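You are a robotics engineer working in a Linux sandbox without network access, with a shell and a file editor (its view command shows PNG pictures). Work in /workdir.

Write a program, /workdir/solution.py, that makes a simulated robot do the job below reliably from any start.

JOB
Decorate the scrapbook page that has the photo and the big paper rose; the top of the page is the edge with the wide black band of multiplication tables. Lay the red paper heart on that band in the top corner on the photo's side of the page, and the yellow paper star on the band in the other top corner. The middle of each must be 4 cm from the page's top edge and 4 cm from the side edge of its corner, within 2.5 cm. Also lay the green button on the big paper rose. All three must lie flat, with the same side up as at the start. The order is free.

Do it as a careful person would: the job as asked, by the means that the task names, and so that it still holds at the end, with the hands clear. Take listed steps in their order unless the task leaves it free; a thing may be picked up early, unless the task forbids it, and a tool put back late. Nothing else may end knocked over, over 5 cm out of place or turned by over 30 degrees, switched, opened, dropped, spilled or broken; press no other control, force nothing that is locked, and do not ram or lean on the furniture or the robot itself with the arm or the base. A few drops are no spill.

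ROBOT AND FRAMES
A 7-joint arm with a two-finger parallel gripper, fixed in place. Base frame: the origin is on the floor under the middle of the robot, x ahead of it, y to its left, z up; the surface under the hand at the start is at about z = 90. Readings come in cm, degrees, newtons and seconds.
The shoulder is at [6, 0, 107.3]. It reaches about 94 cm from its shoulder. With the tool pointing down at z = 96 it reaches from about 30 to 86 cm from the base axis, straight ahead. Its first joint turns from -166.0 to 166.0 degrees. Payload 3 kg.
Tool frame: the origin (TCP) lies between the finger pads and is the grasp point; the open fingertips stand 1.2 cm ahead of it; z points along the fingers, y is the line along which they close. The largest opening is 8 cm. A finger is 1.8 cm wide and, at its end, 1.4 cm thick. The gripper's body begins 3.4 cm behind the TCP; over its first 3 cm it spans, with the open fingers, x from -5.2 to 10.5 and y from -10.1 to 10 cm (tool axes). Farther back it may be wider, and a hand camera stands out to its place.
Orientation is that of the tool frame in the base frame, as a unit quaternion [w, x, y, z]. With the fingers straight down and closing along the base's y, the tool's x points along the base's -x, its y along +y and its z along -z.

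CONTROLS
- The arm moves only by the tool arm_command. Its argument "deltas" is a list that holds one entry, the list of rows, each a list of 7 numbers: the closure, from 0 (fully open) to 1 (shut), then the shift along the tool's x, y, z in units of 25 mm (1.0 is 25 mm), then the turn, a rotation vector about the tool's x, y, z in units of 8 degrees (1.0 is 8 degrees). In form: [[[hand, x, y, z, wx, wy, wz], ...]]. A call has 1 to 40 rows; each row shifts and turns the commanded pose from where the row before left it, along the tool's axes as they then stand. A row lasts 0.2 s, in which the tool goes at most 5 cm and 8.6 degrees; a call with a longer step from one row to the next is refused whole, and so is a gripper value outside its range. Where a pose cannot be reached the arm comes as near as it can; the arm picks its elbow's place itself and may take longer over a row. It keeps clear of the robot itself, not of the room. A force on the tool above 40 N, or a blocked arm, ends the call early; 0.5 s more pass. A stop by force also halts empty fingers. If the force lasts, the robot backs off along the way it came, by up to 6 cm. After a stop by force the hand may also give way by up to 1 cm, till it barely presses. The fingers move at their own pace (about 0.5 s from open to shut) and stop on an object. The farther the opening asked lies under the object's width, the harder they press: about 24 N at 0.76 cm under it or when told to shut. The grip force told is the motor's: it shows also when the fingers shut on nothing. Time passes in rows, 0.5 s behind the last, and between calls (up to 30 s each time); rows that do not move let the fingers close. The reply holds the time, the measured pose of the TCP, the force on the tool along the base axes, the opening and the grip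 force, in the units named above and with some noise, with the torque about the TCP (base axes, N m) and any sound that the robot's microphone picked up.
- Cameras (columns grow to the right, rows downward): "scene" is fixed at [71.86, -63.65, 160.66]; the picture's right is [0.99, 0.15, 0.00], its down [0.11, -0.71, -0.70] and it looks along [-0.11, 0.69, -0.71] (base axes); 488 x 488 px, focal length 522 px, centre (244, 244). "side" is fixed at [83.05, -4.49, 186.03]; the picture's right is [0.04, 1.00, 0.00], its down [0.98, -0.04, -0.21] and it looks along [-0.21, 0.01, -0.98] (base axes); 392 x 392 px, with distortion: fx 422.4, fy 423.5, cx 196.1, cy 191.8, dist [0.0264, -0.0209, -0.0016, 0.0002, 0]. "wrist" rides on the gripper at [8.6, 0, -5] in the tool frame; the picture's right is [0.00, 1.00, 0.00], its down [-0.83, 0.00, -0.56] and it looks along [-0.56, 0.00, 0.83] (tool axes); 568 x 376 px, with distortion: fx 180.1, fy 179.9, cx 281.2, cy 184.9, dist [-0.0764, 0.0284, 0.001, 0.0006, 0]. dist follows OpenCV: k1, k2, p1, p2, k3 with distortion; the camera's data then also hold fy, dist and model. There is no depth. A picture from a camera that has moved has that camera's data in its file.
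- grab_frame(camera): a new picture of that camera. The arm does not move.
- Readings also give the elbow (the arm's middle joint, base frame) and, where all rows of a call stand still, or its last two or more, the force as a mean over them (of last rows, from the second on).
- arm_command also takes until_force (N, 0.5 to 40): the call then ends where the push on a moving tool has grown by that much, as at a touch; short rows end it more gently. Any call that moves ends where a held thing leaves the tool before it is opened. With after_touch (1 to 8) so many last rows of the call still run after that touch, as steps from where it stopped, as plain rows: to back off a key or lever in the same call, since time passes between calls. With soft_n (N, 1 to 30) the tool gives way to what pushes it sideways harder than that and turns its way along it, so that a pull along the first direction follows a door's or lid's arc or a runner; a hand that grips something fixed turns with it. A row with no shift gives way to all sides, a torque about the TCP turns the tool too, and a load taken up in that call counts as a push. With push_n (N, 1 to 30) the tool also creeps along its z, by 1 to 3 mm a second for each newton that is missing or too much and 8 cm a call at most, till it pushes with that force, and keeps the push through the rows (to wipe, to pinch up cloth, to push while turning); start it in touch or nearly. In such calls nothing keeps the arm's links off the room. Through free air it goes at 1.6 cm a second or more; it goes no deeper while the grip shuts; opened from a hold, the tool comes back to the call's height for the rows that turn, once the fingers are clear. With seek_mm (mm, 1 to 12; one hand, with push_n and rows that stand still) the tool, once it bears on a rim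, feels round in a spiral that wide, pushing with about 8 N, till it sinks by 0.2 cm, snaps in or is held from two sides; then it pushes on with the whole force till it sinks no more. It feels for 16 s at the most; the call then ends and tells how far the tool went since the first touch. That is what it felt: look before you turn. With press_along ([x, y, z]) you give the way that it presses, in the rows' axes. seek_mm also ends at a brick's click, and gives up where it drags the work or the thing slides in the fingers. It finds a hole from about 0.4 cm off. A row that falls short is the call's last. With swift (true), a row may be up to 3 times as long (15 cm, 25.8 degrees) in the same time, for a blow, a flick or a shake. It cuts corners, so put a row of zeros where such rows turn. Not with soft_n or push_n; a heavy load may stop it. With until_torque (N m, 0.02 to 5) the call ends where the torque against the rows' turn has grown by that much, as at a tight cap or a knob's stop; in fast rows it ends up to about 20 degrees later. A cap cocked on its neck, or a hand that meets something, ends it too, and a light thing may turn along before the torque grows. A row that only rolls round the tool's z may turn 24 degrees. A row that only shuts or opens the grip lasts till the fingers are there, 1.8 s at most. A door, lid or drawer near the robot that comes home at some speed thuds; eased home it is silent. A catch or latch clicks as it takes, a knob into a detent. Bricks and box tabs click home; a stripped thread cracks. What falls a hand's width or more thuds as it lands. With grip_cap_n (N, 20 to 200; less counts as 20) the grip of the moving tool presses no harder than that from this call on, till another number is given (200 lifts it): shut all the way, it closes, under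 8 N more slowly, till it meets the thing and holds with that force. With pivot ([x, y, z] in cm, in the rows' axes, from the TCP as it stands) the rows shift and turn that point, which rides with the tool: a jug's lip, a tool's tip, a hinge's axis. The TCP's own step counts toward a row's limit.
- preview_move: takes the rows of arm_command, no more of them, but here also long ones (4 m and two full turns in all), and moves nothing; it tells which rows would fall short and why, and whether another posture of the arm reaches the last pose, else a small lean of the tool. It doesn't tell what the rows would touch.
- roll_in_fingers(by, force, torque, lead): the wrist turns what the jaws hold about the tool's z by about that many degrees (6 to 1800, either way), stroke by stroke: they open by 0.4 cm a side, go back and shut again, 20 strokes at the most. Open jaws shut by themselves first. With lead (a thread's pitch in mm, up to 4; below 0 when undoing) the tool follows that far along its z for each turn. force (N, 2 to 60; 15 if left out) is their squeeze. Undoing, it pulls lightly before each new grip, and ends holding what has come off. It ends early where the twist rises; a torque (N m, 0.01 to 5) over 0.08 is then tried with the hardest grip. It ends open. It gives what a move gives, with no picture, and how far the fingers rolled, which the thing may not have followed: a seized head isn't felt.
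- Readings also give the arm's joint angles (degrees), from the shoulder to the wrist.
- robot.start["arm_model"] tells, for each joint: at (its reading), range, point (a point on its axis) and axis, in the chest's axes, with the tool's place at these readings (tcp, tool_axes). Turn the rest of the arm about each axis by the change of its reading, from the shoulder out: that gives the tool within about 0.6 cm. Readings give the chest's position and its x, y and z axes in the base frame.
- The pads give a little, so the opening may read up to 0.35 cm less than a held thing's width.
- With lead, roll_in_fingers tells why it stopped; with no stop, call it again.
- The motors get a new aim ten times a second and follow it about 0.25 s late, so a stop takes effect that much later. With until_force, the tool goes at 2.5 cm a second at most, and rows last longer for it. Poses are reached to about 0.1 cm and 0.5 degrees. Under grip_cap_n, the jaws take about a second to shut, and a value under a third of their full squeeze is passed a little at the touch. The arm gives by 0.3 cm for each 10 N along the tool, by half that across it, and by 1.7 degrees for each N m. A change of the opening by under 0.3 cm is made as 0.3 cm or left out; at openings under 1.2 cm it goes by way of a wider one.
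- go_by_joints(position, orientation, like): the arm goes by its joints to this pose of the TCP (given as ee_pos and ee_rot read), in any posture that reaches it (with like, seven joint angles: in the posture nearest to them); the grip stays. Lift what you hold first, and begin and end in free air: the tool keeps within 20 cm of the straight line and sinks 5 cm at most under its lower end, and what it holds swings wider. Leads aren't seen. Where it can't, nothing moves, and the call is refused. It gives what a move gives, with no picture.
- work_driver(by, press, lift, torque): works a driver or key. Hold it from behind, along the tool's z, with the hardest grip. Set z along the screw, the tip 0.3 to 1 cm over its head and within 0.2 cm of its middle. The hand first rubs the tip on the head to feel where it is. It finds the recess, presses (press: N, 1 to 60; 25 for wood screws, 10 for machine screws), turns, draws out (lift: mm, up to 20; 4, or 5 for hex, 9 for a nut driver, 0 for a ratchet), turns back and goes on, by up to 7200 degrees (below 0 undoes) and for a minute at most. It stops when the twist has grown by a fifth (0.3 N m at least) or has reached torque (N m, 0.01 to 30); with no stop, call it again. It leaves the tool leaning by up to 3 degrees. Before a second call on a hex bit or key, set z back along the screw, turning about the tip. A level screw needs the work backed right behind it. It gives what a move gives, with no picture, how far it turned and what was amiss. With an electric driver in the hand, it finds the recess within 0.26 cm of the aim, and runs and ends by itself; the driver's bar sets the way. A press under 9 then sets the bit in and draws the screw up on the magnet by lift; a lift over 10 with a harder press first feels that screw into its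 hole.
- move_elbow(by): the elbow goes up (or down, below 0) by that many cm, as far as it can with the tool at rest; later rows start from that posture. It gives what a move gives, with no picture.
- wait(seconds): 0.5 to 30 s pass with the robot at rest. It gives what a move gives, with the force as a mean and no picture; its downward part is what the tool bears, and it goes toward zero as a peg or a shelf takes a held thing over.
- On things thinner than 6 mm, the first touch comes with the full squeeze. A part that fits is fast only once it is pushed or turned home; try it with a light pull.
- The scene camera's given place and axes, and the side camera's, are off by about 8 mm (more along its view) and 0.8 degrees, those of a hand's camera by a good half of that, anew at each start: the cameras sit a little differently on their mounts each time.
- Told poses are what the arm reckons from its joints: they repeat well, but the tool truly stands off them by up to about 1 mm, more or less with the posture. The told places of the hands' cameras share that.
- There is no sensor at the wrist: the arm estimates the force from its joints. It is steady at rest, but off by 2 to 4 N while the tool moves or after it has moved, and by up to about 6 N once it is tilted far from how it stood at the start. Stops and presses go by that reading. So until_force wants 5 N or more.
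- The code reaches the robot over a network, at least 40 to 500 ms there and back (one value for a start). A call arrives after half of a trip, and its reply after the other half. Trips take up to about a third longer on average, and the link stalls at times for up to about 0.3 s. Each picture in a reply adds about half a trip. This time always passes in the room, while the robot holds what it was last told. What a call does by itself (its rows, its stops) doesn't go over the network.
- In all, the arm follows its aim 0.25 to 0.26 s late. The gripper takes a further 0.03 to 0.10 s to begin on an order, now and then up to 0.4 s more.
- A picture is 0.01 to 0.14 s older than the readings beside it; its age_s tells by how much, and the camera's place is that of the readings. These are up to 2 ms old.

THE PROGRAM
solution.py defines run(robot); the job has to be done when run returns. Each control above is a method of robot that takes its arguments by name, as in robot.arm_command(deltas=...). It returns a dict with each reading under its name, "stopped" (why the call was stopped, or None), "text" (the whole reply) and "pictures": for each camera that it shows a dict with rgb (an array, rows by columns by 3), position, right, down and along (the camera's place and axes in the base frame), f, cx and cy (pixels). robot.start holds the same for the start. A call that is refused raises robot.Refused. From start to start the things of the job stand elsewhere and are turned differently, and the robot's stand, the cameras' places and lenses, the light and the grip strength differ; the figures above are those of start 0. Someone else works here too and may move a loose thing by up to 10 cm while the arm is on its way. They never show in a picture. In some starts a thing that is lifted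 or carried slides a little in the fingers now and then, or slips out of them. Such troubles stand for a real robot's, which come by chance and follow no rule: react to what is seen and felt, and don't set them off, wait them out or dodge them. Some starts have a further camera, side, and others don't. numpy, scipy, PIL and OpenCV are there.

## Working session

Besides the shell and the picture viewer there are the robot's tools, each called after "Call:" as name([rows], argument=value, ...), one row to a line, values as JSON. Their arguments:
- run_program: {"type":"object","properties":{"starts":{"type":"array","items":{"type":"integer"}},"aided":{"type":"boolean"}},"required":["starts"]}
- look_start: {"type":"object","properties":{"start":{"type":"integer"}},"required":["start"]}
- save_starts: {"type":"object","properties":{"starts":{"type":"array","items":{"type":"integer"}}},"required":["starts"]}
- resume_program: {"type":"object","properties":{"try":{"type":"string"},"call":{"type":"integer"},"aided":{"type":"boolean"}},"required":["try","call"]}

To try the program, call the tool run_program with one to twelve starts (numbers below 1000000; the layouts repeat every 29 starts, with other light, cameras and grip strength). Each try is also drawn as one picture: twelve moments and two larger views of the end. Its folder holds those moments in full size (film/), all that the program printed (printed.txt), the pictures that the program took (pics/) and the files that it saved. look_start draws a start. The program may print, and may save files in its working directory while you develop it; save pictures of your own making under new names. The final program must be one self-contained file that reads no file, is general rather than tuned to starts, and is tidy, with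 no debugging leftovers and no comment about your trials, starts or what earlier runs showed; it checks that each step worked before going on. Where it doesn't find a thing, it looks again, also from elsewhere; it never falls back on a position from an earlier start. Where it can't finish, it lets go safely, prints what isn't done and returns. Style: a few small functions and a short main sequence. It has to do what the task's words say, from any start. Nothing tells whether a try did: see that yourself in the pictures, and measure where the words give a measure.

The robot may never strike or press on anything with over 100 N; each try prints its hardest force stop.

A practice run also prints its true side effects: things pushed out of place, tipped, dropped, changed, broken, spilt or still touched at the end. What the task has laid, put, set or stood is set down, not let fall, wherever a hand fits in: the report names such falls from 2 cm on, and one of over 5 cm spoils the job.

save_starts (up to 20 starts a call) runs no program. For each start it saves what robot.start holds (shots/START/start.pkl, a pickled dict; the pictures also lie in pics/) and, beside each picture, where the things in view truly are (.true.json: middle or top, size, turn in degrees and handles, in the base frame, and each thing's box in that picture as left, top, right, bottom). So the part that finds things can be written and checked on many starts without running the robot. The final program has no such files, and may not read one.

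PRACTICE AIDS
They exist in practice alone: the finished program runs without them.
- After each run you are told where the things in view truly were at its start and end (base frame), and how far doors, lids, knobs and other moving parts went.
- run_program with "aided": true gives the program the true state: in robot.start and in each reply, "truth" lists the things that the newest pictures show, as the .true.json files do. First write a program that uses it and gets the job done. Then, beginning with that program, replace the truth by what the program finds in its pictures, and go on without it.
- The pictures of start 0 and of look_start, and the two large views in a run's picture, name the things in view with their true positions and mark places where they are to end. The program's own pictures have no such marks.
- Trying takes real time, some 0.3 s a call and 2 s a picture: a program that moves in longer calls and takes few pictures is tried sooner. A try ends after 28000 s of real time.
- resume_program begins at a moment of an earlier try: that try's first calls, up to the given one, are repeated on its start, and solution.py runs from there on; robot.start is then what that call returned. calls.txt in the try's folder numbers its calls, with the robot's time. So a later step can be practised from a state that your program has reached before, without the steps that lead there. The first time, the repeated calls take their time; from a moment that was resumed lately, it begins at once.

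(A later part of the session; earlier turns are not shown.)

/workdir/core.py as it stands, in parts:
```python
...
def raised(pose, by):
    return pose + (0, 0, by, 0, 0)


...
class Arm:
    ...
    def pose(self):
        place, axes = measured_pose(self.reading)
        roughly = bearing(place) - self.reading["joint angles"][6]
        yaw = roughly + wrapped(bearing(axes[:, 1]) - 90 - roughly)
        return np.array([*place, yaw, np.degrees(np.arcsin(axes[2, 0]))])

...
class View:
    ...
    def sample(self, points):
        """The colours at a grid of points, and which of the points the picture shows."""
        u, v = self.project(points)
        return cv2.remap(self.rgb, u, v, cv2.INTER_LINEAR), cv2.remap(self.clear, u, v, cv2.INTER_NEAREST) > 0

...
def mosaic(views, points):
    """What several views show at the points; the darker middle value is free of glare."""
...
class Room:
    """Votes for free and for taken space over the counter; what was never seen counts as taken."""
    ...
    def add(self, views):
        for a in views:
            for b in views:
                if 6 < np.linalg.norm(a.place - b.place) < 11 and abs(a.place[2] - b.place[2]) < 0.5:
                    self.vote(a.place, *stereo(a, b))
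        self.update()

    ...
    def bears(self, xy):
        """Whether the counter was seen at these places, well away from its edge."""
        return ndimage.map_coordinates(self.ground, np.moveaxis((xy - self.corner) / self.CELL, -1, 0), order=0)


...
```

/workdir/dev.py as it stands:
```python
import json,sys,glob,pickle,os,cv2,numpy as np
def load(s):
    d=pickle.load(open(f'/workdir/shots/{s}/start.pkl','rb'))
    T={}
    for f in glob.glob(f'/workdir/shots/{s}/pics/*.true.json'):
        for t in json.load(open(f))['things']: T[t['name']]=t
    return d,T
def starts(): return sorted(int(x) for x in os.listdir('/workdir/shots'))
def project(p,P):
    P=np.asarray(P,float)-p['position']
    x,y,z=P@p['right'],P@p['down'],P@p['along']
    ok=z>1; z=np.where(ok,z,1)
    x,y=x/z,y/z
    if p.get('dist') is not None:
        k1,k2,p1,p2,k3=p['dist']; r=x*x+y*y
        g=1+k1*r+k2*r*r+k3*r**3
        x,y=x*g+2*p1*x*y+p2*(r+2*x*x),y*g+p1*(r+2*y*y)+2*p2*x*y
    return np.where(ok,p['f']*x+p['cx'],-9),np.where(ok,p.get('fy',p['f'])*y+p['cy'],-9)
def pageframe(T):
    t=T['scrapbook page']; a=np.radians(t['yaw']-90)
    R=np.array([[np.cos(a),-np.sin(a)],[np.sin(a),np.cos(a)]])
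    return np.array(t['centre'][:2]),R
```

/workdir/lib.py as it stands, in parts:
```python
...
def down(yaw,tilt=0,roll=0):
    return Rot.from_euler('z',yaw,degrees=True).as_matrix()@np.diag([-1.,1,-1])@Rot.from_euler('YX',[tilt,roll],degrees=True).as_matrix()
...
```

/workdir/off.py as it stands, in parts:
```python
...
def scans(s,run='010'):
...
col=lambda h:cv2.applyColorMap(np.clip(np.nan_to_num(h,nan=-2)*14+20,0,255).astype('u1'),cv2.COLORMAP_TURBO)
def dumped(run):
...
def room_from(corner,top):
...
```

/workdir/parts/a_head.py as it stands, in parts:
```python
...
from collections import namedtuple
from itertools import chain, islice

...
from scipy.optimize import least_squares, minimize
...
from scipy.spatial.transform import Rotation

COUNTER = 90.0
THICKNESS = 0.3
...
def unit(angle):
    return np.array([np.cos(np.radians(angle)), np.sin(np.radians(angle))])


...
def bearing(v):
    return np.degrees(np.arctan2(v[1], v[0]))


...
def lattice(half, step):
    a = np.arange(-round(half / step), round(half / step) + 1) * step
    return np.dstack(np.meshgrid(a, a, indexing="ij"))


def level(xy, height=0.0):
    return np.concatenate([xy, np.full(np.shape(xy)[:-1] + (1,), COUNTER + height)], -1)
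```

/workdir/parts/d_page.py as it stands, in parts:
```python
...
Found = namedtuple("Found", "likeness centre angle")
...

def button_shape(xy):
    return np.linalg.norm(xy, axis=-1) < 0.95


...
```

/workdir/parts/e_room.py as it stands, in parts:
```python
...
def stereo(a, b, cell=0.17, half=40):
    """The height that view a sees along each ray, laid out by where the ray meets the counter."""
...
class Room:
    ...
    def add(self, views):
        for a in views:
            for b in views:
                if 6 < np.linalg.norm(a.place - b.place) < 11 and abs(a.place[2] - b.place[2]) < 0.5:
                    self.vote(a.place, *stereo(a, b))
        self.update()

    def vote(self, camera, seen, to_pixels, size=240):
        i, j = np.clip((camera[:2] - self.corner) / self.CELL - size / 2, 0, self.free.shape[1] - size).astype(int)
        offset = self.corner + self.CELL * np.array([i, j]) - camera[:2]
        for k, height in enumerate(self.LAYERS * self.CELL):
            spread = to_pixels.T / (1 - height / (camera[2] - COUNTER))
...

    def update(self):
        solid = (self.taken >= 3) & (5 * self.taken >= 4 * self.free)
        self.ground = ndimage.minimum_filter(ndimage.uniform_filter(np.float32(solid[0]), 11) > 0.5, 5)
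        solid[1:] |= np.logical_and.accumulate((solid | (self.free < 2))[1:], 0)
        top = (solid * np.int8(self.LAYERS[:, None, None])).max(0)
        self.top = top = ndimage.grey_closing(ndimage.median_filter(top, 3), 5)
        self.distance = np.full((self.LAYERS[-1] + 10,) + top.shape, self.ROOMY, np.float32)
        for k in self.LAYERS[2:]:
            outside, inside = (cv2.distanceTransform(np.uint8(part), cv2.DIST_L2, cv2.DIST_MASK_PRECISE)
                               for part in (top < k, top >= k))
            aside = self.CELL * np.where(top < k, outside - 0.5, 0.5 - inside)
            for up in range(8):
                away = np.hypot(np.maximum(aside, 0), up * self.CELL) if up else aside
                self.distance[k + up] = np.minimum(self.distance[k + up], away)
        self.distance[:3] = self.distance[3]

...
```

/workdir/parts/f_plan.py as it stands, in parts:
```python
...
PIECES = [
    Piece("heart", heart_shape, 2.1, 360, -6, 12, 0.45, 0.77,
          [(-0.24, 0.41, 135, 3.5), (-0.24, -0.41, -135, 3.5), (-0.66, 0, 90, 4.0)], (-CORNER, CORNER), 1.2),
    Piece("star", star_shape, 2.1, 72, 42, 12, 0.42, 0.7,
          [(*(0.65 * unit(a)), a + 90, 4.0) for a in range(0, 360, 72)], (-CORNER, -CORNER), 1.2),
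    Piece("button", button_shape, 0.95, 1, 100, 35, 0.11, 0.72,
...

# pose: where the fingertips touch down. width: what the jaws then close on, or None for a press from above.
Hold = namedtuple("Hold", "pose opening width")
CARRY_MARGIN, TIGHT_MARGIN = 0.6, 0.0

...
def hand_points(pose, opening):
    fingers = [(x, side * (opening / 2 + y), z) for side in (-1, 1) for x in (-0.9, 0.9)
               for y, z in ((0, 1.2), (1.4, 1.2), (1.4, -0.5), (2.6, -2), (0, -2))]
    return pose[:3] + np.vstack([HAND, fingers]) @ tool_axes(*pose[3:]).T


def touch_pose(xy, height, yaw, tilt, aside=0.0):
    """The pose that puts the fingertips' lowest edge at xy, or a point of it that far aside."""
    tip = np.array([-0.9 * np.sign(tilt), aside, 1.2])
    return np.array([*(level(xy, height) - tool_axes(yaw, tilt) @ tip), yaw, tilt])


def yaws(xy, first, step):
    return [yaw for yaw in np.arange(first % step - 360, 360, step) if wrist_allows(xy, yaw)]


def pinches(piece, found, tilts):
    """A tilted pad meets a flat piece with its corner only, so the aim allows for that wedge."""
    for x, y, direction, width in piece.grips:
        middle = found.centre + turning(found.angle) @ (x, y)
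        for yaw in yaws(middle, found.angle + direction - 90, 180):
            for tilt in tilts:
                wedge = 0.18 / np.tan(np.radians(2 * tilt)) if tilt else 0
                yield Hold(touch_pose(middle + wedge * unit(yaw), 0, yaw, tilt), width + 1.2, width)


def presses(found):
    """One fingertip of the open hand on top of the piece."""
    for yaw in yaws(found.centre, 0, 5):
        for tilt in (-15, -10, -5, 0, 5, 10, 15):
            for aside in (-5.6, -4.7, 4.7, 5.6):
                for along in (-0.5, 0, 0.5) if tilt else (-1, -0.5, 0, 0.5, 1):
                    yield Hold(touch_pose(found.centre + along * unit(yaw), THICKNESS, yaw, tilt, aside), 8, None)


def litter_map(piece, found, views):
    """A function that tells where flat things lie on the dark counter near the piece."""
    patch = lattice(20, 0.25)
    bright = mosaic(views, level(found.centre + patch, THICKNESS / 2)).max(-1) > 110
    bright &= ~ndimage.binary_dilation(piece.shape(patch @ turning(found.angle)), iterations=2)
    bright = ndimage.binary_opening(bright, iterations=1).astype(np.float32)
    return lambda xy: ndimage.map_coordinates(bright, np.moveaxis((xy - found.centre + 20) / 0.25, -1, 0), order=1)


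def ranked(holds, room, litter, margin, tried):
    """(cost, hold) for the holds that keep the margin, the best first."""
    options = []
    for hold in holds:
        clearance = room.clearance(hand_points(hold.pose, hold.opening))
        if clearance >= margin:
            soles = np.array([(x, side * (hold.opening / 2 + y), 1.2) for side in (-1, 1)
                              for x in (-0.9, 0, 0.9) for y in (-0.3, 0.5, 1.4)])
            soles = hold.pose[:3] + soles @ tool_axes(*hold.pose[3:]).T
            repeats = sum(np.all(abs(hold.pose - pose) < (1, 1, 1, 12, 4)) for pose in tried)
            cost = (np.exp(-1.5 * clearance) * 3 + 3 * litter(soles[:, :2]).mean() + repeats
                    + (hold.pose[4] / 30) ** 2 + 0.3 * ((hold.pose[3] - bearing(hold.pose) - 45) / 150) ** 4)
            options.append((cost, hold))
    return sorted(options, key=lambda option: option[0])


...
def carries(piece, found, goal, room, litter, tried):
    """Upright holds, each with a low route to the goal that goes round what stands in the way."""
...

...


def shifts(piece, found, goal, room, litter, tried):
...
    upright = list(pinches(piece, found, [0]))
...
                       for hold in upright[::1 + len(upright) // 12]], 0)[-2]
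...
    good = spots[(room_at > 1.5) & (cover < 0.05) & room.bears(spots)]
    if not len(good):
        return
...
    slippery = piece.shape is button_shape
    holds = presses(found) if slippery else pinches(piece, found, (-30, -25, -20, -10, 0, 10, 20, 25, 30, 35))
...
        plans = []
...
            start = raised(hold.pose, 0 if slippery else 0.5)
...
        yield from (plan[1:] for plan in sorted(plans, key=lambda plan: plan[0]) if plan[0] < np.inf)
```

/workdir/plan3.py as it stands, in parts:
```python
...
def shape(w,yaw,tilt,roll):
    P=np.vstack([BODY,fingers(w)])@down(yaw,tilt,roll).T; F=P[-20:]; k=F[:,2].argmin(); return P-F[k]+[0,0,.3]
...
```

```bash
cd /workdir && python - <<'E'
import re
p='parts/f_plan.py'; s=open(p).read()
i=s.index('def shifts(')
s=s[:i]+'''def cheapest_way(links, toll, end_cost):
    """The cost and the cells of the best way through a grid, starting from its middle cell."""
    costs, before = dijkstra(links.multiply(toll).tocsr(), indices=len(toll) // 2, return_predecessors=True)
    cells = [np.argmin(costs + end_cost)]
    while before[cells[0]] >= 0:
        cells.insert(0, before[cells[0]])
    return np.min(costs + end_cost), cells


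def shifts(piece, found, goal, room, litter, tried):
    """Holds for a cramped piece, each with a way towards a place that allows an upright grasp."""
    steps = lattice(14, 0.5).reshape(-1, 2)
    spots, offsets = found.centre + steps, level(steps, -COUNTER)[:, None]
    upright = list(pinches(piece, found, [0]))
    room_at = np.sort([room.clearance(hand_points(hold.pose, hold.opening) + offsets)
                       for hold in upright[::1 + len(upright) // 12]], 0)[-2]
    cover = litter(spots[:, None] + lattice(piece.radius, piece.radius / 2).reshape(-1, 2)).mean(-1)
    good = spots[(room_at > 1.5) & (cover < 0.05) & room.bears(spots)]
    if not len(good):
        return
    left = KDTree(good).query(spots)[0]
    end_cost = np.where(left < left[len(left) // 2] - 0.4, left + (left > 0) + 0.04 * np.hypot(*(spots - goal).T), np.inf)
    links = KDTree(steps).sparse_distance_matrix(KDTree(steps), 1.2).tocsr()
    slippery = piece.shape is button_shape
    holds = presses(found) if slippery else pinches(piece, found, (-30, -25, -20, -10, 0, 10, 20, 25, 30, 35))
    options = ranked(holds, room, litter, TIGHT_MARGIN, tried)
    for first in range(0, min(len(options), 120), 40):
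        plans = []
        for cost, hold in options[first:first + 40]:
            start = raised(hold.pose, 0 if slippery else 0.5)
            clearance = room.clearance(hand_points(start, hold.opening) + offsets)
            toll = np.where((clearance >= TIGHT_MARGIN) & room.bears(spots),
                            0.08 + 0.5 * np.exp(-2 * clearance) + 0.7 * cover, np.inf)
            way_cost, cells = cheapest_way(links, toll, end_cost)
            plans.append((cost + way_cost, hold, [start + (*steps[cell], 0, 0, 0) for cell in cells]))
        yield from (plan[1:] for plan in sorted(plans, key=lambda plan: plan[0]) if plan[0] < np.inf)
'''
open(p,'w').write(s)
p='parts/a_head.py'; s=open(p).read()
s=s.replace("from scipy.spatial.transform","from scipy.sparse.csgraph import dijkstra\nfrom scipy.spatial import KDTree\nfrom scipy.spatial.transform")
open(p,'w').write(s)
E
tail -c 300 parts/f_plan.py | cat -A | tail -3; head -c 200 parts/g_survey.py | cat -A | head -4
cat > t14.py <<'E'
from off import *
np.set_printoptions(precision=1,suppress=True,linewidth=220)
S,(corner,top),page=dumped('014_start19')
room=room_from(corner,top); c,R=pageframe(load(19)[1])
room.bears=lambda xy:((xy-c)@R)[...,0]>-44.5
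pf=lambda p:np.r_[(p[:2]-c)@R,p[2]-90,p[3]-bearing(R[:,0]),p[4]]
for b in [(-41.2,15.5),(-41.2,14),(-43,17),(-38.3,14.5),(-38.3,17.5),(-35,14)]:
    f=Found(1,c+R@b,0); t=time.time()
    goal=c+R@(-3.3,-1.25); lit=lambda xy:np.zeros(xy.shape[:-1])
    P=list(islice(shifts(PIECES[2],f,goal,room,lit,[]),3))
    print(b,'t',round(time.time()-t,1))
    for h,r in P:
        print('  ',pf(h.pose),'r',round(np.hypot(*h.pose[:2]),1),'minclr',round(min(room.clearance(hand_points(p,8)) for p in r),2),len(r),*[np.array(b)+(pf(p)-pf(r[0]))[:2] for p in r[::2]])
E
python t14.py
```

```text
            way_cost, cells = cheapest_way(links, toll, end_cost)$
            plans.append((cost + way_cost, hold, [start + (*steps[cell], 0, 0, 0) for cell in cells]))$
        yield from (plan[1:] for plan in sorted(plans, key=lambda plan: plan[0]) if plan[0] < np.inf)$
$
# ---------------------------------------------------------------- looking around$
$
class Survey:$
(-41.2, 15.5) t 3.4
   [-46.6  16.9   1.7  75.   15. ] r 30.8 minclr 0.15 3 [-41.2  15.5] [-40.2  15.5]
   [-46.7  16.4   1.7  80.   15. ] r 30.5 minclr 0.05 2 [-41.2  15.5]
   [-46.5  17.5   1.5  80.    0. ] r 31.1 minclr 0.09 2 [-41.2  15.5]
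(-41.2, 14) t 1.8
(-43, 17) t 1.3
(-38.3, 14.5) t 1.8
(-38.3, 17.5) t 2.2
   [-32.7  18.3   1.6 -85.    5. ] r 44.3 minclr 0.03 14 [-38.3  17.5] [-36.3  17. ] [-34.8  17. ] [-33.3  17. ] [-31.3  17. ] [-29.3  17. ] [-27.8  16. ]
   [-32.8  18.6   1.6 -80.   10. ] r 44.3 minclr 0.27 14 [-38.3  17.5] [-36.3  17.5] [-34.3  18. ] [-32.8  18. ] [-30.8  18. ] [-28.8  17.5] [-27.8  16.5]
(-35, 14) t 2.1
scipy/sparse/_compressed.py:374: RuntimeWarning: invalid value encountered in multiply
  data = np.multiply(ret.data, other2d[:, ret.col].ravel())
```

```bash
cd /workdir && cat > t15.py <<'E'
from off import *
np.set_printoptions(precision=1,suppress=True,linewidth=220)
def report(name,corner,top,s):
    T=load(s)[1]; c,R=pageframe(T)
    def prof(a,b,n=400):
        g=np.linspace(a,b,n); return g,ndimage.map_coordinates(top.astype(float),((c+g@R.T-corner)/.3).T,order=0)*.3
    def edge(a,b,h):
        g,p=prof(np.array(a,float),np.array(b,float)); i=np.argmax(p>h); return g[i]
    print(name,'Y+',np.array([edge((x,16),(x,8),8)[1]-12 for x in (-43,-40,-36)]),'Y-',np.array([-12-edge((x,-16),(x,-8),8)[1] for x in (-43,-40,-36)]),
      'front',np.array([edge((-30,y),(-38,y),8)[0]+34.1 for y in (-10,-4,4,10)]),'top',prof(np.array([-40,0.]),np.array([-40,5.]))[1].mean().round(2),
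      'punch L',np.array([edge((x,16),(x,24),2.5)[1] for x in (-42,-39,-35)]),'F',np.array([edge((-30,y),(-38,y),4)[0] for y in (22,25,29)]),'h',prof(np.array([-34.5,22.]),np.array([-35,29.]))[1].mean().round(2))
for s in (11,18,19):
    S,(corner,top),page=dumped(f'014_start{s}'); report(s,corner,top,s)
for s in (16,11,18,14):
    V,T,e=scans(s); r=Room(pageframe(load(s)[1])[0])
    for k,v in V.items(): r.add(v)
    report(('old',s),r.corner,r.top,s)
E
python t15.py
```

```text
11 Y+ [0.7 0.7 0.5] Y- [1.6 1.6 1.3] front [ 0.2 -0.2  0.2  0.2] top 10.2 punch L [19.7 18.9 19.9] F [-33.2 -33.7 -33.5] h 6.88
18 Y+ [0.8 1.1 0.8] Y- [1.7 1.3 1.1] front [ 0.3 -0.1 -0.1 -0.1] top 10.2 punch L [19.4 19.4 19.7] F [-33.2 -33.2 -33.8] h 6.85
19 Y+ [0.9 0.9 0.9] Y- [2.4 1.8 1.5] front [0.4 0.4 0.7 0.4] top 10.2 punch L [19.8 19.5 20.1] F [-32.8 -33.1 -33.4] h 6.83
('old', 16) Y+ [1.3 1.3 1.3] Y- [0.7 0.7 1.3] front [0.  0.  0.  0.3] top 10.2 punch L [19.7 19.7 19.7] F [-33.5 -33.5 -34.1] h 6.64
('old', 11) Y+ [0.8 0.8 0.6] Y- [0.7 0.6 0.9] front [0.6 0.6 0.6 0.2] top 10.2 punch L [19.7 18.9 19.9] F [-33.2 -33.3 -33.9] h 6.78
('old', 18) Y+ [0.4 0.8 1. ] Y- [2.1 1.7 1.3] front [0.2 0.2 0.6 0.6] top 10.2 punch L [19.7 19.3 19.9] F [-32.9 -33.3 -33.9] h 6.72
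('old', 14) Y+ [2.4 1.1 1.4] Y- [1.9 1.2 1. ] front [0.2 0.1 0.2 0.2] top 10.2 punch L [19.7 18.1 19.5] F [-33.4 -33.7 -34. ] h 6.88
```

```bash
cd /workdir && cat > t16.py <<'E'
from off import *
S,(corner,top),page=dumped('014_start19'); c,R=pageframe(load(19)[1])
g=np.dstack(np.meshgrid(np.arange(-50,-28,.05),np.arange(6,26,.05),indexing='ij')); xy=c+g@R.T
V=S[-1][1]
h=ndimage.map_coordinates(top.astype(float),np.moveaxis((xy-corner)/.3,-1,0),order=0)*.3
def deco(im):
    im=im.copy()
    e=(h>8)^ndimage.binary_erosion(h>8); im[e]=(255,0,0)
    e=(h>2.5)^ndimage.binary_erosion(h>2.5); im[e&(g[...,1]>16)]=(255,0,0)
    im[:,120:121]=(0,255,0); return im
ims=[deco(mosaic(V,level(xy,10.4)))]+[deco(mosaic([V[i]],level(xy,10.4))) for i in (3,4)]
ims2=[deco(mosaic(V,level(xy,0.1)))]+[deco(mosaic([V[i]],level(xy,10.4))) for i in (5,7)]
cv2.imwrite('m.png',np.vstack([np.hstack(ims),np.hstack(ims2)])[...,::-1])
print([np.round((v.place[:2]-c)@R,1) for v in V])
E
python t16.py
```

```text
[array([-44.5,   5.2]), array([-47. ,  13.3]), array([-49.4,  21.5]), array([-41.4,  24. ]), array([-39. ,  15.8]), array([-36.3,   7.8]), array([-28.3,  10.3]), array([-30.7,  18.3]), array([-33.2,  26.6])]
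```

View /workdir/m.png

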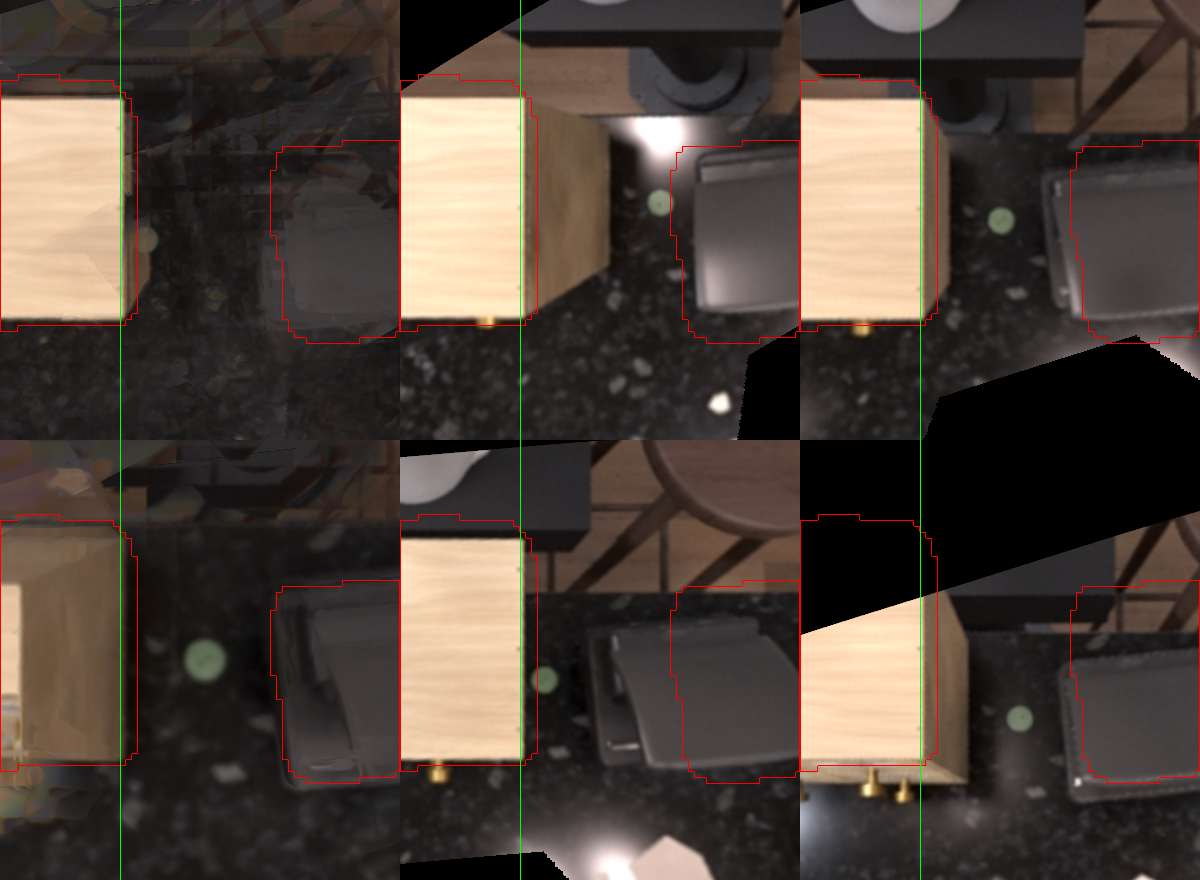

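```bash
cd /workdir && python - <<'E'
p='parts/e_room.py'; s=open(p).read()
s=s.replace('''                    self.vote(a.place, *stereo(a, b))
        self.update()
''','''                    self.vote(a.place, *stereo(a, b))
        solid = (self.taken >= 3) & (5 * self.taken >= 4 * self.free)
        self.ground = ndimage.minimum_filter(ndimage.uniform_filter(np.float32(solid[0]), 11) > 0.5, 5)
        solid[1:] |= np.logical_and.accumulate((solid | (self.free < 2))[1:], 0)
        top = (solid * np.int8(self.LAYERS[:, None, None])).max(0)
        self.measure(self.trimmed(ndimage.grey_closing(ndimage.median_filter(top, 3), 5), views))
''')
i=s.index('    def update(self):'); j=s.index('        self.distance = np.full')
s=s[:i]+'''    def trimmed(self, top, views):
        """Stereo widens tall things, so their rims are cut back where the views disagree in brightness."""
        points = level(self.corner) + self.CELL * np.dstack([*np.indices(top.shape), top + 0.5])
        colours, shown = map(np.array, zip(*(view.sample(points) for view in views)))
        spread = np.ma.array(colours.max(-1), mask=~shown).std(0).filled(0)
        lower = ndimage.grey_erosion(top, 5)
        return np.where((self.CELL * (top - lower) > 8) & (spread > 30), lower, top)

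    def measure(self, top):
        """The signed distance from what stands on the counter, layer by layer."""
'''+s[j:]
open(p,'w').write(s)
E
cat >> off.py <<'E'
_m=Room.measure
def _measure(s,top): s.top=top; _m(s,top)
Room.measure=_measure
E
cat > t15b.py <<'E'
src=open('t15.py').read()
exec(src[:src.index('for s in (11,18,19)')])
ims=[]
def show(corner,top,s):
    c,R=pageframe(load(s)[1]); g=np.dstack(np.meshgrid(np.arange(-50,-25,.1),np.arange(-20,35,.1),indexing='ij'))
    im=col(ndimage.map_coordinates(top.astype(float),np.moveaxis((c+g@R.T-corner)/.3,-1,0),order=0)*.3)
    cv2.rectangle(im,(80,49),(320,159),(0,0,0),1); ims.append(im)
for s in (11,19):
    S,(corner,top),page=dumped(f'014_start{s}'); r=Room.__new__(Room); r.corner=corner
    t=r.trimmed(top,S[0][1]); report(s,corner,t,s); show(corner,t,s)
for s in (16,11,18,14):
    V,T,e=scans(s); r=Room(pageframe(load(s)[1])[0])
    for k,v in V.items(): r.add(v); report(('old',s,k),r.corner,r.top,s)
    show(r.corner,r.top,s)
cv2.imwrite('m.png',np.vstack([np.hstack(ims[i:i+2]) for i in (0,2,4)]))
E
python t15b.py
```

```text
11 Y+ [-0.1 -0.1  0.1] Y- [1.6 0.8 1. ] front [ 0.2 -0.2 -0.2 -0.2] top 10.2 punch L [19.7 18.9 19.9] F [-33.2 -33.7 -33.5] h 6.88
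19 Y+ [0.3 0.3 0.3] Y- [2.4 1.8 1.5] front [0.4 0.4 0.7 0.4] top 10.2 punch L [19.8 19.5 20.1] F [-32.8 -33.1 -33.4] h 6.83
('old', 16, 'page') Y+ [4. 4. 4.] Y- [1.9 1.6 0.7] front [ 0.   0.   0.  -0.6] top 17.7 punch L [16. 16. 16.] F [-30. -30. -30.] h 17.7
('old', 16, 'paper heart') Y+ [4. 4. 4.] Y- [-0.5 -0.5  0.7] front [-0.3  0.   0.  -0.6] top 17.7 punch L [16. 16. 16.] F [-30. -30. -30.] h 17.7
('old', 16, 'paper star') Y+ [2.5 1.3 1.3] Y- [0.1 0.1 0.7] front [-0.3  0.  -0.3  0.3] top 10.2 punch L [19.7 19.7 19.7] F [-33.5 -33.2 -33.8] h 6.6
('old', 16, 'button') Y+ [1.3 0.7 0.7] Y- [0.7 0.7 0.7] front [0.  0.  0.  0.3] top 10.2 punch L [19.7 19.7 19.7] F [-33.5 -33.5 -34.1] h 6.64
('old', 11, 'page') Y+ [4. 4. 4.] Y- [1.5 1.1 0.6] front [-0.3  0.1 -0.3 -0.3] top 17.7 punch L [16. 16. 16.] F [-30. -30. -30.] h 17.7
('old', 11, 'paper heart') Y+ [4. 4. 4.] Y- [-0.1 -0.   0.9] front [-0.3 -0.3 -0.3 -1.6] top 10.2 punch L [16. 16. 16.] F [-30. -30. -30.] h 17.7
('old', 11, 'paper star') Y+ [4. 4. 0.] Y- [0.4 0.6 0.9] front [0.6 0.1 0.1 0.2] top 10.2 punch L [19.3 18.9 19.5] F [-33.2 -33.3 -33.9] h 6.86
('old', 11, 'button') Y+ [ 0.2 -0.   0. ] Y- [0.7 0.4 0.9] front [0.1 0.1 0.1 0.1] top 10.2 punch L [19.7 18.9 19.9] F [-33.2 -33.3 -33.9] h 6.78
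('old', 18, 'page') Y+ [4. 4. 4.] Y- [2.1 1.5 0.9] front [ 0.1  0.1 -1.2 -0.3] top 17.7 punch L [16. 16. 17.] F [-36.8 -35.5 -34.4] h 7.41
('old', 18, 'paper heart') Y+ [4. 4. 4.] Y- [2.1 1.5 1.3] front [ 0.2  0.1 -1.5 -0.3] top 5.57 punch L [16.  16.  19.9] F [-34.1 -35.5 -34.7] h 6.09
('old', 18, 'paper star') Y+ [ 0.2 -0.   0.2] Y- [2.1 1.5 0.5] front [ 0.2 -0.3  0.1  0.1] top 10.2 punch L [19.7 19.3 19.9] F [-32.9 -33.3 -33.6] h 6.71
('old', 18, 'button') Y+ [0.4 0.8 1. ] Y- [2.1 1.7 1.3] front [0.2 0.2 0.6 0.6] top 10.2 punch L [19.7 19.3 19.9] F [-32.9 -33.3 -33.9] h 6.72
('old', 14, 'page') Y+ [4. 4. 4.] Y- [1.9 1.5 0.9] front [ 0.1 -0.3 -0.3  3.1] top 17.7 punch L [16. 16. 16.] F [-36.2 -33.3 -31.5] h 13.7
('old', 14, 'paper heart') Y+ [3.6 2.3 0.5] Y- [1.9 1.5 1. ] front [ 0.2 -0.3 -0.3 -0.7] top 10.34 punch L [18.9 19.3 19.9] F [-33.7 -33.3 -34.4] h 6.86
('old', 14, 'paper star') Y+ [3.6 2.3 1. ] Y- [1.9 1.2 0.2] front [ 0.2 -0.3  0.1 -0.3] top 10.2 punch L [18.9 19.3 19.9] F [-33.7 -33.3 -34.4] h 6.85
('old', 14, 'button') Y+ [2.4 1.1 0.6] Y- [1.9 1.2 0.2] front [0.2 0.1 0.2 0.2] top 10.2 punch L [19.7 18.1 19.5] F [-33.4 -33.7 -34. ] h 6.88
```

View /workdir/m.png

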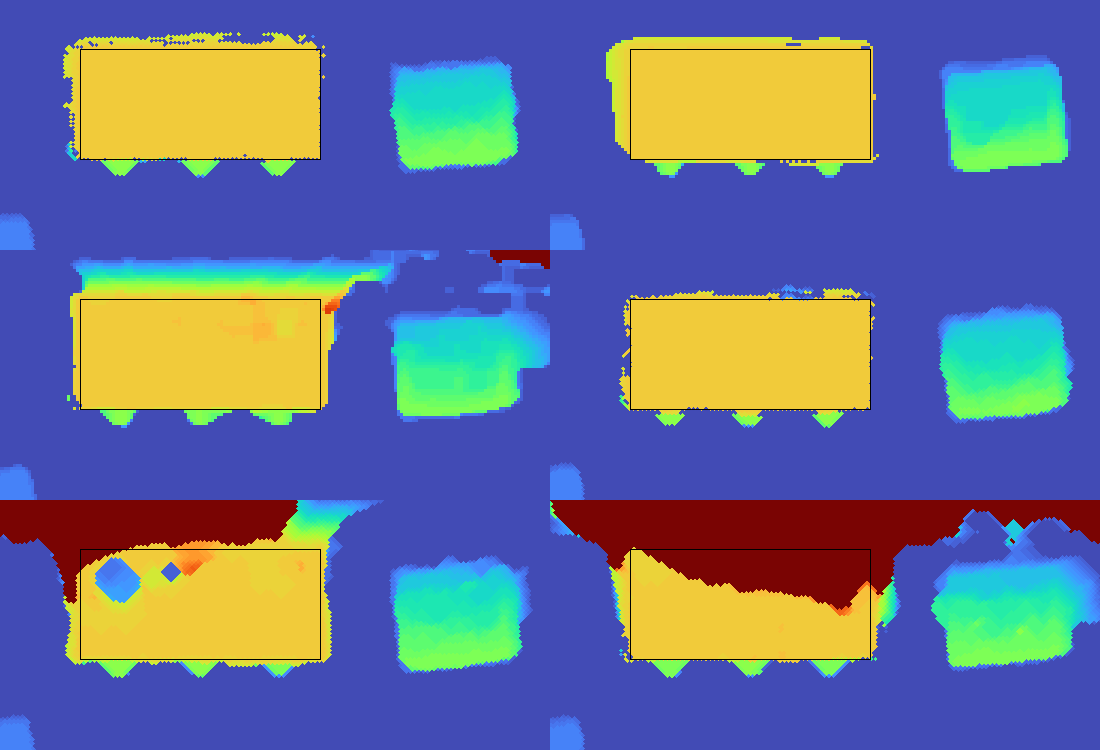

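```bash
cd /workdir && python - <<'E'
p='parts/e_room.py'; s=open(p).read()
s=s.replace('''        lower = ndimage.grey_erosion(top, 5)
        return np.where((self.CELL * (top - lower) > 8) & (spread > 30), lower, top)
''','''        lower = ndimage.grey_erosion(top, 7)
        return ndimage.median_filter(np.where((self.CELL * (top - lower) > 8) & (spread > 30), lower, top), 3)
''')
open(p,'w').write(s)
p='parts/f_plan.py'; s=open(p).read()
s=s.replace('''# pose: where the fingertips touch down. width: what the jaws then close on, or None for a press from above.
Hold = namedtuple("Hold", "pose opening width")''','''# pose: where the fingertips touch down. width: what the jaws then close on, or None for a press from above.
Hold = namedtuple("Hold", "pose opening width risk")''')
s=s.replace('''                yield Hold(touch_pose(middle + wedge * unit(yaw), 0, yaw, tilt), width + 1.2, width)''',
'''                yield Hold(touch_pose(middle + wedge * unit(yaw), 0, yaw, tilt), width + 1.2, width, (tilt / 30) ** 2)''')
i=s.index('def presses('); j=s.index('def litter_map')
s=s[:i]+'''def presses(found):
    """One fingertip of the open hand on top of the piece; the nearer to its middle, the surer."""
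    for yaw, tilt, aside in product(yaws(found.centre, 0, 4), range(-15, 16, 5), (-5.6, -4.7, 4.7, 5.6)):
        for along in (-0.6, 0, 0.6) if tilt else (-1.4, -0.7, 0, 0.7, 1.4):
            off_middle = np.hypot(max(abs(along) - (0 if tilt else 0.9), 0), max(abs(aside) - 5.4, 0))
            yield Hold(touch_pose(found.centre + along * unit(yaw), THICKNESS, yaw, tilt, aside), 8, None,
                       (tilt / 30) ** 2 + 2 * off_middle ** 2)


'''+s[j:]
s=s.replace('''                    + (hold.pose[4] / 30) ** 2 + 0.3''','''                    + hold.risk + 0.3''')
s=s.replace('''np.where((clearance >= TIGHT_MARGIN) & room.bears(spots),
                            0.08 + 0.5 * np.exp(-2 * clearance) + 0.7 * cover, np.inf)''','''np.where((clearance >= TIGHT_MARGIN) & room.bears(spots),
                            0.08 + 0.5 * np.exp(-2 * clearance) + 0.7 * cover, BARRED)''')
s=s.replace("if plan[0] < np.inf)","if plan[0] < BARRED / 4)").replace("CARRY_MARGIN, TIGHT_MARGIN = 0.6, 0.0","CARRY_MARGIN, TIGHT_MARGIN = 0.8, 0.0\nBARRED = 1000")
s=s.replace("np.linalg.norm(xy, axis=-1) < 0.95","np.linalg.norm(xy, axis=-1) < 0.87")
open(p,'w').write(s)
p='parts/d_page.py'; s=open(p).read()
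s=s.replace('''def button_shape(xy):
    return np.linalg.norm(xy, axis=-1) < 0.95''','''def button_shape(xy):
    """Blur takes a little off the green of its rim."""
    return np.linalg.norm(xy, axis=-1) < 0.87''')
open(p,'w').write(s)
p='parts/a_head.py'; s=open(p).read()
s=s.replace("import chain, islice","import chain, islice, product"); open(p,'w').write(s)
E
python t15b.py | grep -v "page'"
cat > t14.py <<'E'
from off import *
import sys
np.set_printoptions(precision=1,suppress=True,linewidth=220)
s=int(sys.argv[1])
S,(corner,top),page=dumped(f'014_start{s}')
room=Room.__new__(Room); room.corner=corner; room.measure(room.trimmed(top,S[0][1])); c,R=pageframe(load(s)[1])
room.bears=lambda xy:((xy-c)@R)[...,0]>-44.5
pf=lambda p:np.r_[(p[:2]-c)@R,p[2]-90,p[3]-bearing(R[:,0]),p[4]]
goal=c+R@(-3.3,-1.25); lit=lambda xy:np.zeros(xy.shape[:-1])
for b in [(x,y) for x in (-43.5,-41.2,-39,-37,-35,-33) for y in (14.5,15.5,16.5)]:
    xy=c+R@b; t=time.time(); print(b)
    for step in range(5):
        f=Found(1,xy,0)
        if next(carries(PIECES[2],f,goal,room,lit,[]),None): print('     carry; t',round(time.time()-t)); break
        P=next((p for p in shifts(PIECES[2],f,goal,room,lit,[]) if min(np.hypot(*q[:2]) for q in p[1])>30.3),None)
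        if not P: print('     NONE'); break
        h,r=P; xy=xy+(r[-1]-r[0])[:2]
        print('    ',pf(h.pose),'risk',round(h.risk,1),'r',round(np.hypot(*h.pose[:2]),1),'minclr',round(float(min(room.clearance(hand_points(p,8)) for p in r)),2),len(r),'->',(xy-c)@R)
E
python t14.py 19 > o19.txt & python t14.py 11 > o11.txt; wait; cat o19.txt; echo; grep -c NONE o11.txt; cat o11.txt | head -40
```

```text
11 Y+ [-0.1 -0.1  0.1] Y- [1.6 0.8 0.5] front [ 0.2 -0.2 -0.2 -0.2] top 10.2 punch L [19.7 18.9 19.9] F [-33.2 -33.7 -33.5] h 6.89
19 Y+ [0.3 0.3 0.3] Y- [2.4 1.8 1.5] front [0.4 0.4 0.4 0.4] top 10.2 punch L [19.8 19.5 20.1] F [-32.8 -33.1 -33.4] h 6.83
('old', 16, 'paper heart') Y+ [4. 4. 4.] Y- [-0.5 -0.2  0.7] front [-0.3  0.   0.  -0.6] top 17.7 punch L [16. 16. 16.] F [-30. -30. -30.] h 17.7
('old', 16, 'paper star') Y+ [2.5 1.3 0.7] Y- [ 0.1 -0.2  0.7] front [-0.3  0.  -0.3  0.3] top 10.2 punch L [19.7 19.7 19.7] F [-33.5 -33.2 -33.8] h 6.6
('old', 16, 'button') Y+ [1.3 0.7 0.4] Y- [0.7 0.7 0.4] front [0.  0.  0.  0.3] top 10.2 punch L [19.7 19.7 19.7] F [-33.5 -33.5 -34.1] h 6.64
('old', 11, 'paper heart') Y+ [4. 4. 4.] Y- [-0.1 -0.   0.9] front [-0.3  0.1 -0.3 -1.6] top 10.2 punch L [16. 16. 16.] F [-30. -30. -30.] h 17.7
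('old', 11, 'paper star') Y+ [4. 4. 0.] Y- [0.4 0.6 0.9] front [0.6 0.1 0.2 0.2] top 10.2 punch L [19.3 18.9 19.5] F [-33.2 -33.3 -33.9] h 6.86
('old', 11, 'button') Y+ [ 0.2 -0.   0. ] Y- [0.7 0.2 0.9] front [0.1 0.1 0.1 0.1] top 10.2 punch L [19.7 18.9 19.9] F [-33.2 -33.3 -33.9] h 6.77
('old', 18, 'paper heart') Y+ [4. 4. 4.] Y- [2.1 1.5 1.3] front [ 0.2  0.1 -1.2 -0.3] top 5.6 punch L [16.  16.  19.9] F [-34.1 -35.5 -34.7] h 6.1
('old', 18, 'paper star') Y+ [ 0.2 -0.   0.2] Y- [2.1 1.5 0. ] front [ 0.2 -0.3  0.1  0.1] top 10.2 punch L [19.7 19.3 19.9] F [-32.9 -33.3 -33.6] h 6.7
('old', 18, 'button') Y+ [0.4 0.8 1. ] Y- [2.1 1.7 1.3] front [0.2 0.2 0.6 0.6] top 10.2 punch L [19.7 19.3 19.9] F [-32.9 -33.3 -33.9] h 6.72
('old', 14, 'paper heart') Y+ [3.6 2.3 0.2] Y- [1.9 1.5 1. ] front [ 0.1 -0.3 -0.3 -0.7] top 10.34 punch L [18.9 19.3 19.9] F [-33.7 -33.3 -34.4] h 6.86
('old', 14, 'paper star') Y+ [3.6 2.3 1. ] Y- [ 1.9  0.2 -0.3] front [ 0.2 -0.3  0.1 -0.3] top 10.2 punch L [18.9 19.3 19.9] F [-33.7 -33.3 -34.4] h 6.85
('old', 14, 'button') Y+ [2.4 1.1 0.2] Y- [1.9 1.2 0.2] front [0.2 0.1 0.2 0.1] top 10.2 punch L [19.7 18.1 19.5] F [-33.4 -33.7 -34. ] h 6.89
(-43.5, 14.5)
     NONE
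(-43.5, 15.5)
     NONE
(-43.5, 16.5)
     NONE
(-41.2, 14.5)
     [-46.5  16.9   1.5  80.    0. ] risk 0.6 r 30.9 minclr 0.02 3 -> [-40.7  15.5]
     [-45.9  17.6   1.7  68.   15. ] risk 1.0 r 31.7 minclr 0.02 4 -> [-39.2  16. ]
     [-34.1  18.5   1.6 -72.    5. ] risk 0.1 r 43.0 minclr 0.08 16 -> [-27.2  15.5]
     carry; t 14
(-41.2, 15.5)
     [-46.1  18.6   1.5  72.    0. ] risk 0.6 r 31.9 minclr 0.21 3 -> [-40.2  15.5]
     [-45.7  16.7   1.7  72.   15. ] risk 0.3 r 31.6 minclr 0.14 2 -> [-39.7  15.5]
     [-44.1  19.2   1.5  64.    0. ] risk 0.6 r 34.0 minclr 0.1 2 -> [-39.2  15.5]
     [-43.3  19.5   1.5  60.    0. ] risk 0.6 r 34.8 minclr 0.03 2 -> [-38.7  15.5]
     [-33.6  18.2   1.6 -76.    5. ] risk 0.8 r 43.5 minclr 0.01 15 -> [-27.2  15.5]
(-41.2, 16.5)
     [-46.3  18.8   1.7  60.   15. ] risk 0.3 r 31.8 minclr 0.16 5 -> [-38.2  16. ]
     [-33.   18.1   1.6 -76.    5. ] risk 0.1 r 44.0 minclr 0.36 15 -> [-27.2  15.5]
     carry; t 11
(-39, 14.5)
     NONE
(-39, 15.5)
     [-34.1  18.6   1.6 -72.    5. ] risk 0.8 r 43.1 minclr 0.0 15 -> [-27.   15.5]
     carry; t 3
(-39, 16.5)
     [-33.7  18.4   1.6 -72.    5. ] risk 0.8 r 43.4 minclr 0.04 16 -> [-27.   15.5]
     carry; t 6
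(-37, 14.5)
     [-31.4  13.7   1.7  88.   15. ] risk 0.3 r 44.4 minclr 0.37 14 -> [-27.5  15.5]
     carry; t 5
(-37, 15.5)
     [-31.4  14.5   1.6  88.    5. ] risk 0.1 r 44.6 minclr 0.39 14 -> [-27.   15.5]
     carry; t 8
(-37, 16.5)
     [-31.4  17.5   1.6 -88.    5. ] risk 0.1 r 45.3 minclr 0.74 12 -> [-27.   15.5]
     carry; t 8
(-35, 14.5)
     [-29.5  16.1   1.5  92.    0. ] risk 0.6 r 46.9 minclr 0.97 9 -> [-27.5  15.5]
     carry; t 8
(-35, 15.5)
     [-29.4  16.4   1.5  92.    0. ] risk 0.1 r 47.0 minclr 1.23 10 -> [-27.5  15.5]
     carry; t 8
(-35, 16.5)
     [-29.4  15.5   1.6  88.    5. ] risk 0.1 r 46.8 minclr 1.42 11 -> [-27.   15.5]
     carry; t 8
(-33, 14.5)
     [-28.2  15.4   1.5  84.    0. ] risk 0.5 r 48.0 minclr 1.14 9 -> [-26.  14.]
     carry; t 8
(-33, 15.5)
     [-27.4  16.    1.5  88.    0. ] risk 0.1 r 48.9 minclr 1.31 7 -> [-27.5  15.5]
     carry; t 8
(-33, 16.5)
     [-27.4  15.5   1.6  88.    5. ] risk 0.1 r 48.7 minclr 1.52 8 -> [-27.   15.5]
     carry; t 8

1
(-43.5, 14.5)
     [-49.1  14.2   1.7  87.   15. ] risk 0.3 r 40.7 minclr 0.06 5 -> [-41.4  13.8]
     [-46.9  14.9   1.7  79.   15. ] risk 1.0 r 43.0 minclr 0.06 6 -> [-40.3  16.3]
     [-45.7  17.8   1.6  67.   10. ] risk 0.2 r 45.4 minclr 0.13 4 -> [-38.9  17. ]
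     [-33.5  18.4   1.6 -77.    5. ] risk 0.8 r 56.6 minclr 0.12 16 -> [-26.9  17.7]
     carry; t 24
(-43.5, 15.5)
     [-49.1  16.4   1.7  75.   15. ] risk 0.3 r 41.8 minclr 0.18 6 -> [-40.   16.9]
     [-45.3  18.8   1.6  63.    5. ] risk 0.1 r 46.2 minclr 0.0 4 -> [-38.2  16.6]
     [-32.8  18.    1.6 -77.    5. ] risk 0.8 r 57.0 minclr 0.49 16 -> [-26.9  14.4]
     carry; t 21
(-43.5, 16.5)
     [-48.9  18.2   1.7  67.   15. ] risk 0.3 r 42.9 minclr 0.06 7 -> [-38.9  15.4]
     [-33.6  17.5   1.6 -77.    5. ] risk 0.1 r 56.0 minclr 0.16 16 -> [-26.5  14.4]
     carry; t 12
(-41.2, 14.5)
     [-46.2  17.3   1.5  75.    0. ] risk 0.6 r 44.7 minclr 0.03 2 -> [-40.5  14.5]
     [-45.3  17.6   1.5  71.    0. ] risk 0.6 r 45.6 minclr 0.05 3 -> [-39.8  15.2]
     [-44.1  19.    1.5  63.    0. ] risk 0.6 r 47.4 minclr 0.15 2 -> [-39.1  15.2]
     [-33.9  17.8   1.6 -77.    5. ] risk 0.8 r 55.9 minclr 0.15 16 -> [-26.7  14.1]
     carry; t 15
(-41.2, 15.5)
     [-46.8  16.4   1.7  75.   15. ] risk 0.3 r 43.8 minclr 0.03 5 -> [-39.8  16.9]
     [-45.1  18.8   1.6  63.    5. ] risk 0.1 r 46.4 minclr 0.18 3 -> [-38.4  16.9]
     [-33.9  18.6   1.6 -77.   10. ] risk 0.1 r 56.2 minclr 0.17 15 -> [-27.1  17.6]
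     carry; t 22
(-41.2, 16.5)
     [-46.5  18.4   1.6  63.   10. ] risk 0.2 r 45.0 minclr 0.1 5 -> [-38.4  16.5]
     [-33.   17.9   1.6 -77.    5. ] risk 0.8 r 56.9 minclr 0.49 16 -> [-26.4  14.4]
     carry; t 14
(-39, 14.5)
     NONE
(-39, 15.5)
     [-33.7  17.5   1.6 -77.    5. ] risk 0.1 r 56.0 minclr 0.21 16 -> [-26.6  14.4]
     carry; t 4
(-39, 16.5)
     [-33.6  17.9   1.6 -77.    5. ] risk 0.8 r 56.3 minclr 0.49 17 -> [-26.3  14.4]
     carry; t 8
(-37, 14.5)
     [-31.4  13.6   1.7  87.   15. ] risk 0.3 r 56.7 minclr 0.67 13 -> [-26.7  14.1]
```

```bash
cd /workdir && python - <<'E'
p='parts/f_plan.py'; s=open(p).read()
s=s.replace("def shifts(piece, found, goal, room, litter, tried):","def shifts(piece, found, goal, room, litter, tried, margin):")
s=s.replace("litter, TIGHT_MARGIN, tried","litter, margin, tried").replace("clearance >= TIGHT_MARGIN","clearance >= margin")
s=s.replace("CARRY_MARGIN, TIGHT_MARGIN = 0.8, 0.0","CARRY_MARGIN = 0.8")
s=s.replace('''            plans.append((cost + way_cost, hold, [start + (*steps[cell], 0, 0, 0) for cell in cells]))''',
'''            bends = cv2.approxPolyDP(np.float32(steps[cells]), 0.2, False)[:, 0]
            plans.append((cost + way_cost, hold, [start + (*bend, 0, 0, 0) for bend in bends]))''')
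open(p,'w').write(s)
s=open('t14.py').read()
s=s.replace("for x in (-43.5,-41.2,-39,-37,-35,-33) for y in (14.5,15.5,16.5)","for x,y in ((-43.5,14.5),(-43.5,15.5),(-43.5,16.5),(-39,14.5),(-41,13.5),(-38,13.5),(-41.2,15.5))").replace("range(5)","range(9)").replace("t=time.time(); print(b)","t=time.time(); print(b); m=0")
s=s.replace("room,lit,[]) if min","room,lit,[],m) if min").replace("if not P: print('     NONE'); break","""if not P:
            print('     NONE',m); m-=.25
            if m<-.5: break
            continue""")
open('t14.py','w').write(s)
E
python t14.py 19 > o19.txt & python t14.py 11 > o11.txt; wait; cat o19.txt; echo; tail -n +14 o11.txt
```

```text
(-43.5, 14.5)
     NONE 0
     NONE -0.25
     NONE -0.5
(-43.5, 15.5)
     NONE 0
     NONE -0.25
     NONE -0.5
(-43.5, 16.5)
     NONE 0
     NONE -0.25
     NONE -0.5
(-39, 14.5)
     NONE 0
     [-33.4  14.4   1.6  96.   10. ] risk 0.2 r 42.7 minclr -0.22 5 -> [-27.5  16. ]
     carry; t 4
(-41, 13.5)
     NONE 0
     NONE -0.25
     NONE -0.5
(-38, 13.5)
     NONE 0
     [-32.5  15.1   1.5  92.    0. ] risk 0.6 r 43.7 minclr -0.15 4 -> [-27.5  15.5]
     carry; t 4
(-41.2, 15.5)
     [-46.1  18.6   1.5  72.    0. ] risk 0.6 r 31.9 minclr 0.21 2 -> [-40.2  15.5]
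     [-45.7  16.7   1.7  72.   15. ] risk 0.3 r 31.6 minclr 0.14 2 -> [-39.7  15.5]
     [-44.1  19.2   1.5  64.    0. ] risk 0.6 r 34.0 minclr 0.1 2 -> [-39.2  15.5]
     [-43.3  19.5   1.5  60.    0. ] risk 0.6 r 34.8 minclr 0.03 2 -> [-38.7  15.5]
     [-33.6  18.2   1.6 -76.    5. ] risk 0.8 r 43.5 minclr 0.01 7 -> [-27.2  15.5]
     carry; t 20

     [-33.6  17.5   1.6 -77.    5. ] risk 0.1 r 56.0 minclr 0.16 6 -> [-26.5  14.4]
     carry; t 10
(-39, 14.5)
     NONE 0
     [-33.7  16.8   1.6 -81.    5. ] risk 0.8 r 55.7 minclr -0.2 5 -> [-27.   13.8]
     carry; t 5
(-41, 13.5)
     NONE 0
     [-46.5  14.6   1.7  79.   15. ] risk 1.0 r 43.2 minclr -0.23 4 -> [-39.9  16. ]
     [-45.2  18.    1.7  63.   15. ] risk 0.3 r 46.0 minclr -0.18 2 -> [-37.8  16. ]
     [-32.4  17.6   1.6 -81.    5. ] risk 0.1 r 57.2 minclr 0.5 4 -> [-26.9  14.2]
     carry; t 19
(-38, 13.5)
     [-32.3  14.6   1.5  87.    0. ] risk 0.6 r 56.2 minclr 0.02 5 -> [-27.   13.1]
     carry; t 2
(-41.2, 15.5)
     [-46.8  16.4   1.7  75.   15. ] risk 0.3 r 43.8 minclr 0.03 2 -> [-39.8  16.9]
     [-45.1  18.8   1.6  63.    5. ] risk 0.1 r 46.4 minclr 0.18 2 -> [-38.4  16.9]
     [-33.9  18.6   1.6 -77.   10. ] risk 0.1 r 56.2 minclr 0.17 6 -> [-27.1  17.6]
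     carry; t 18
```

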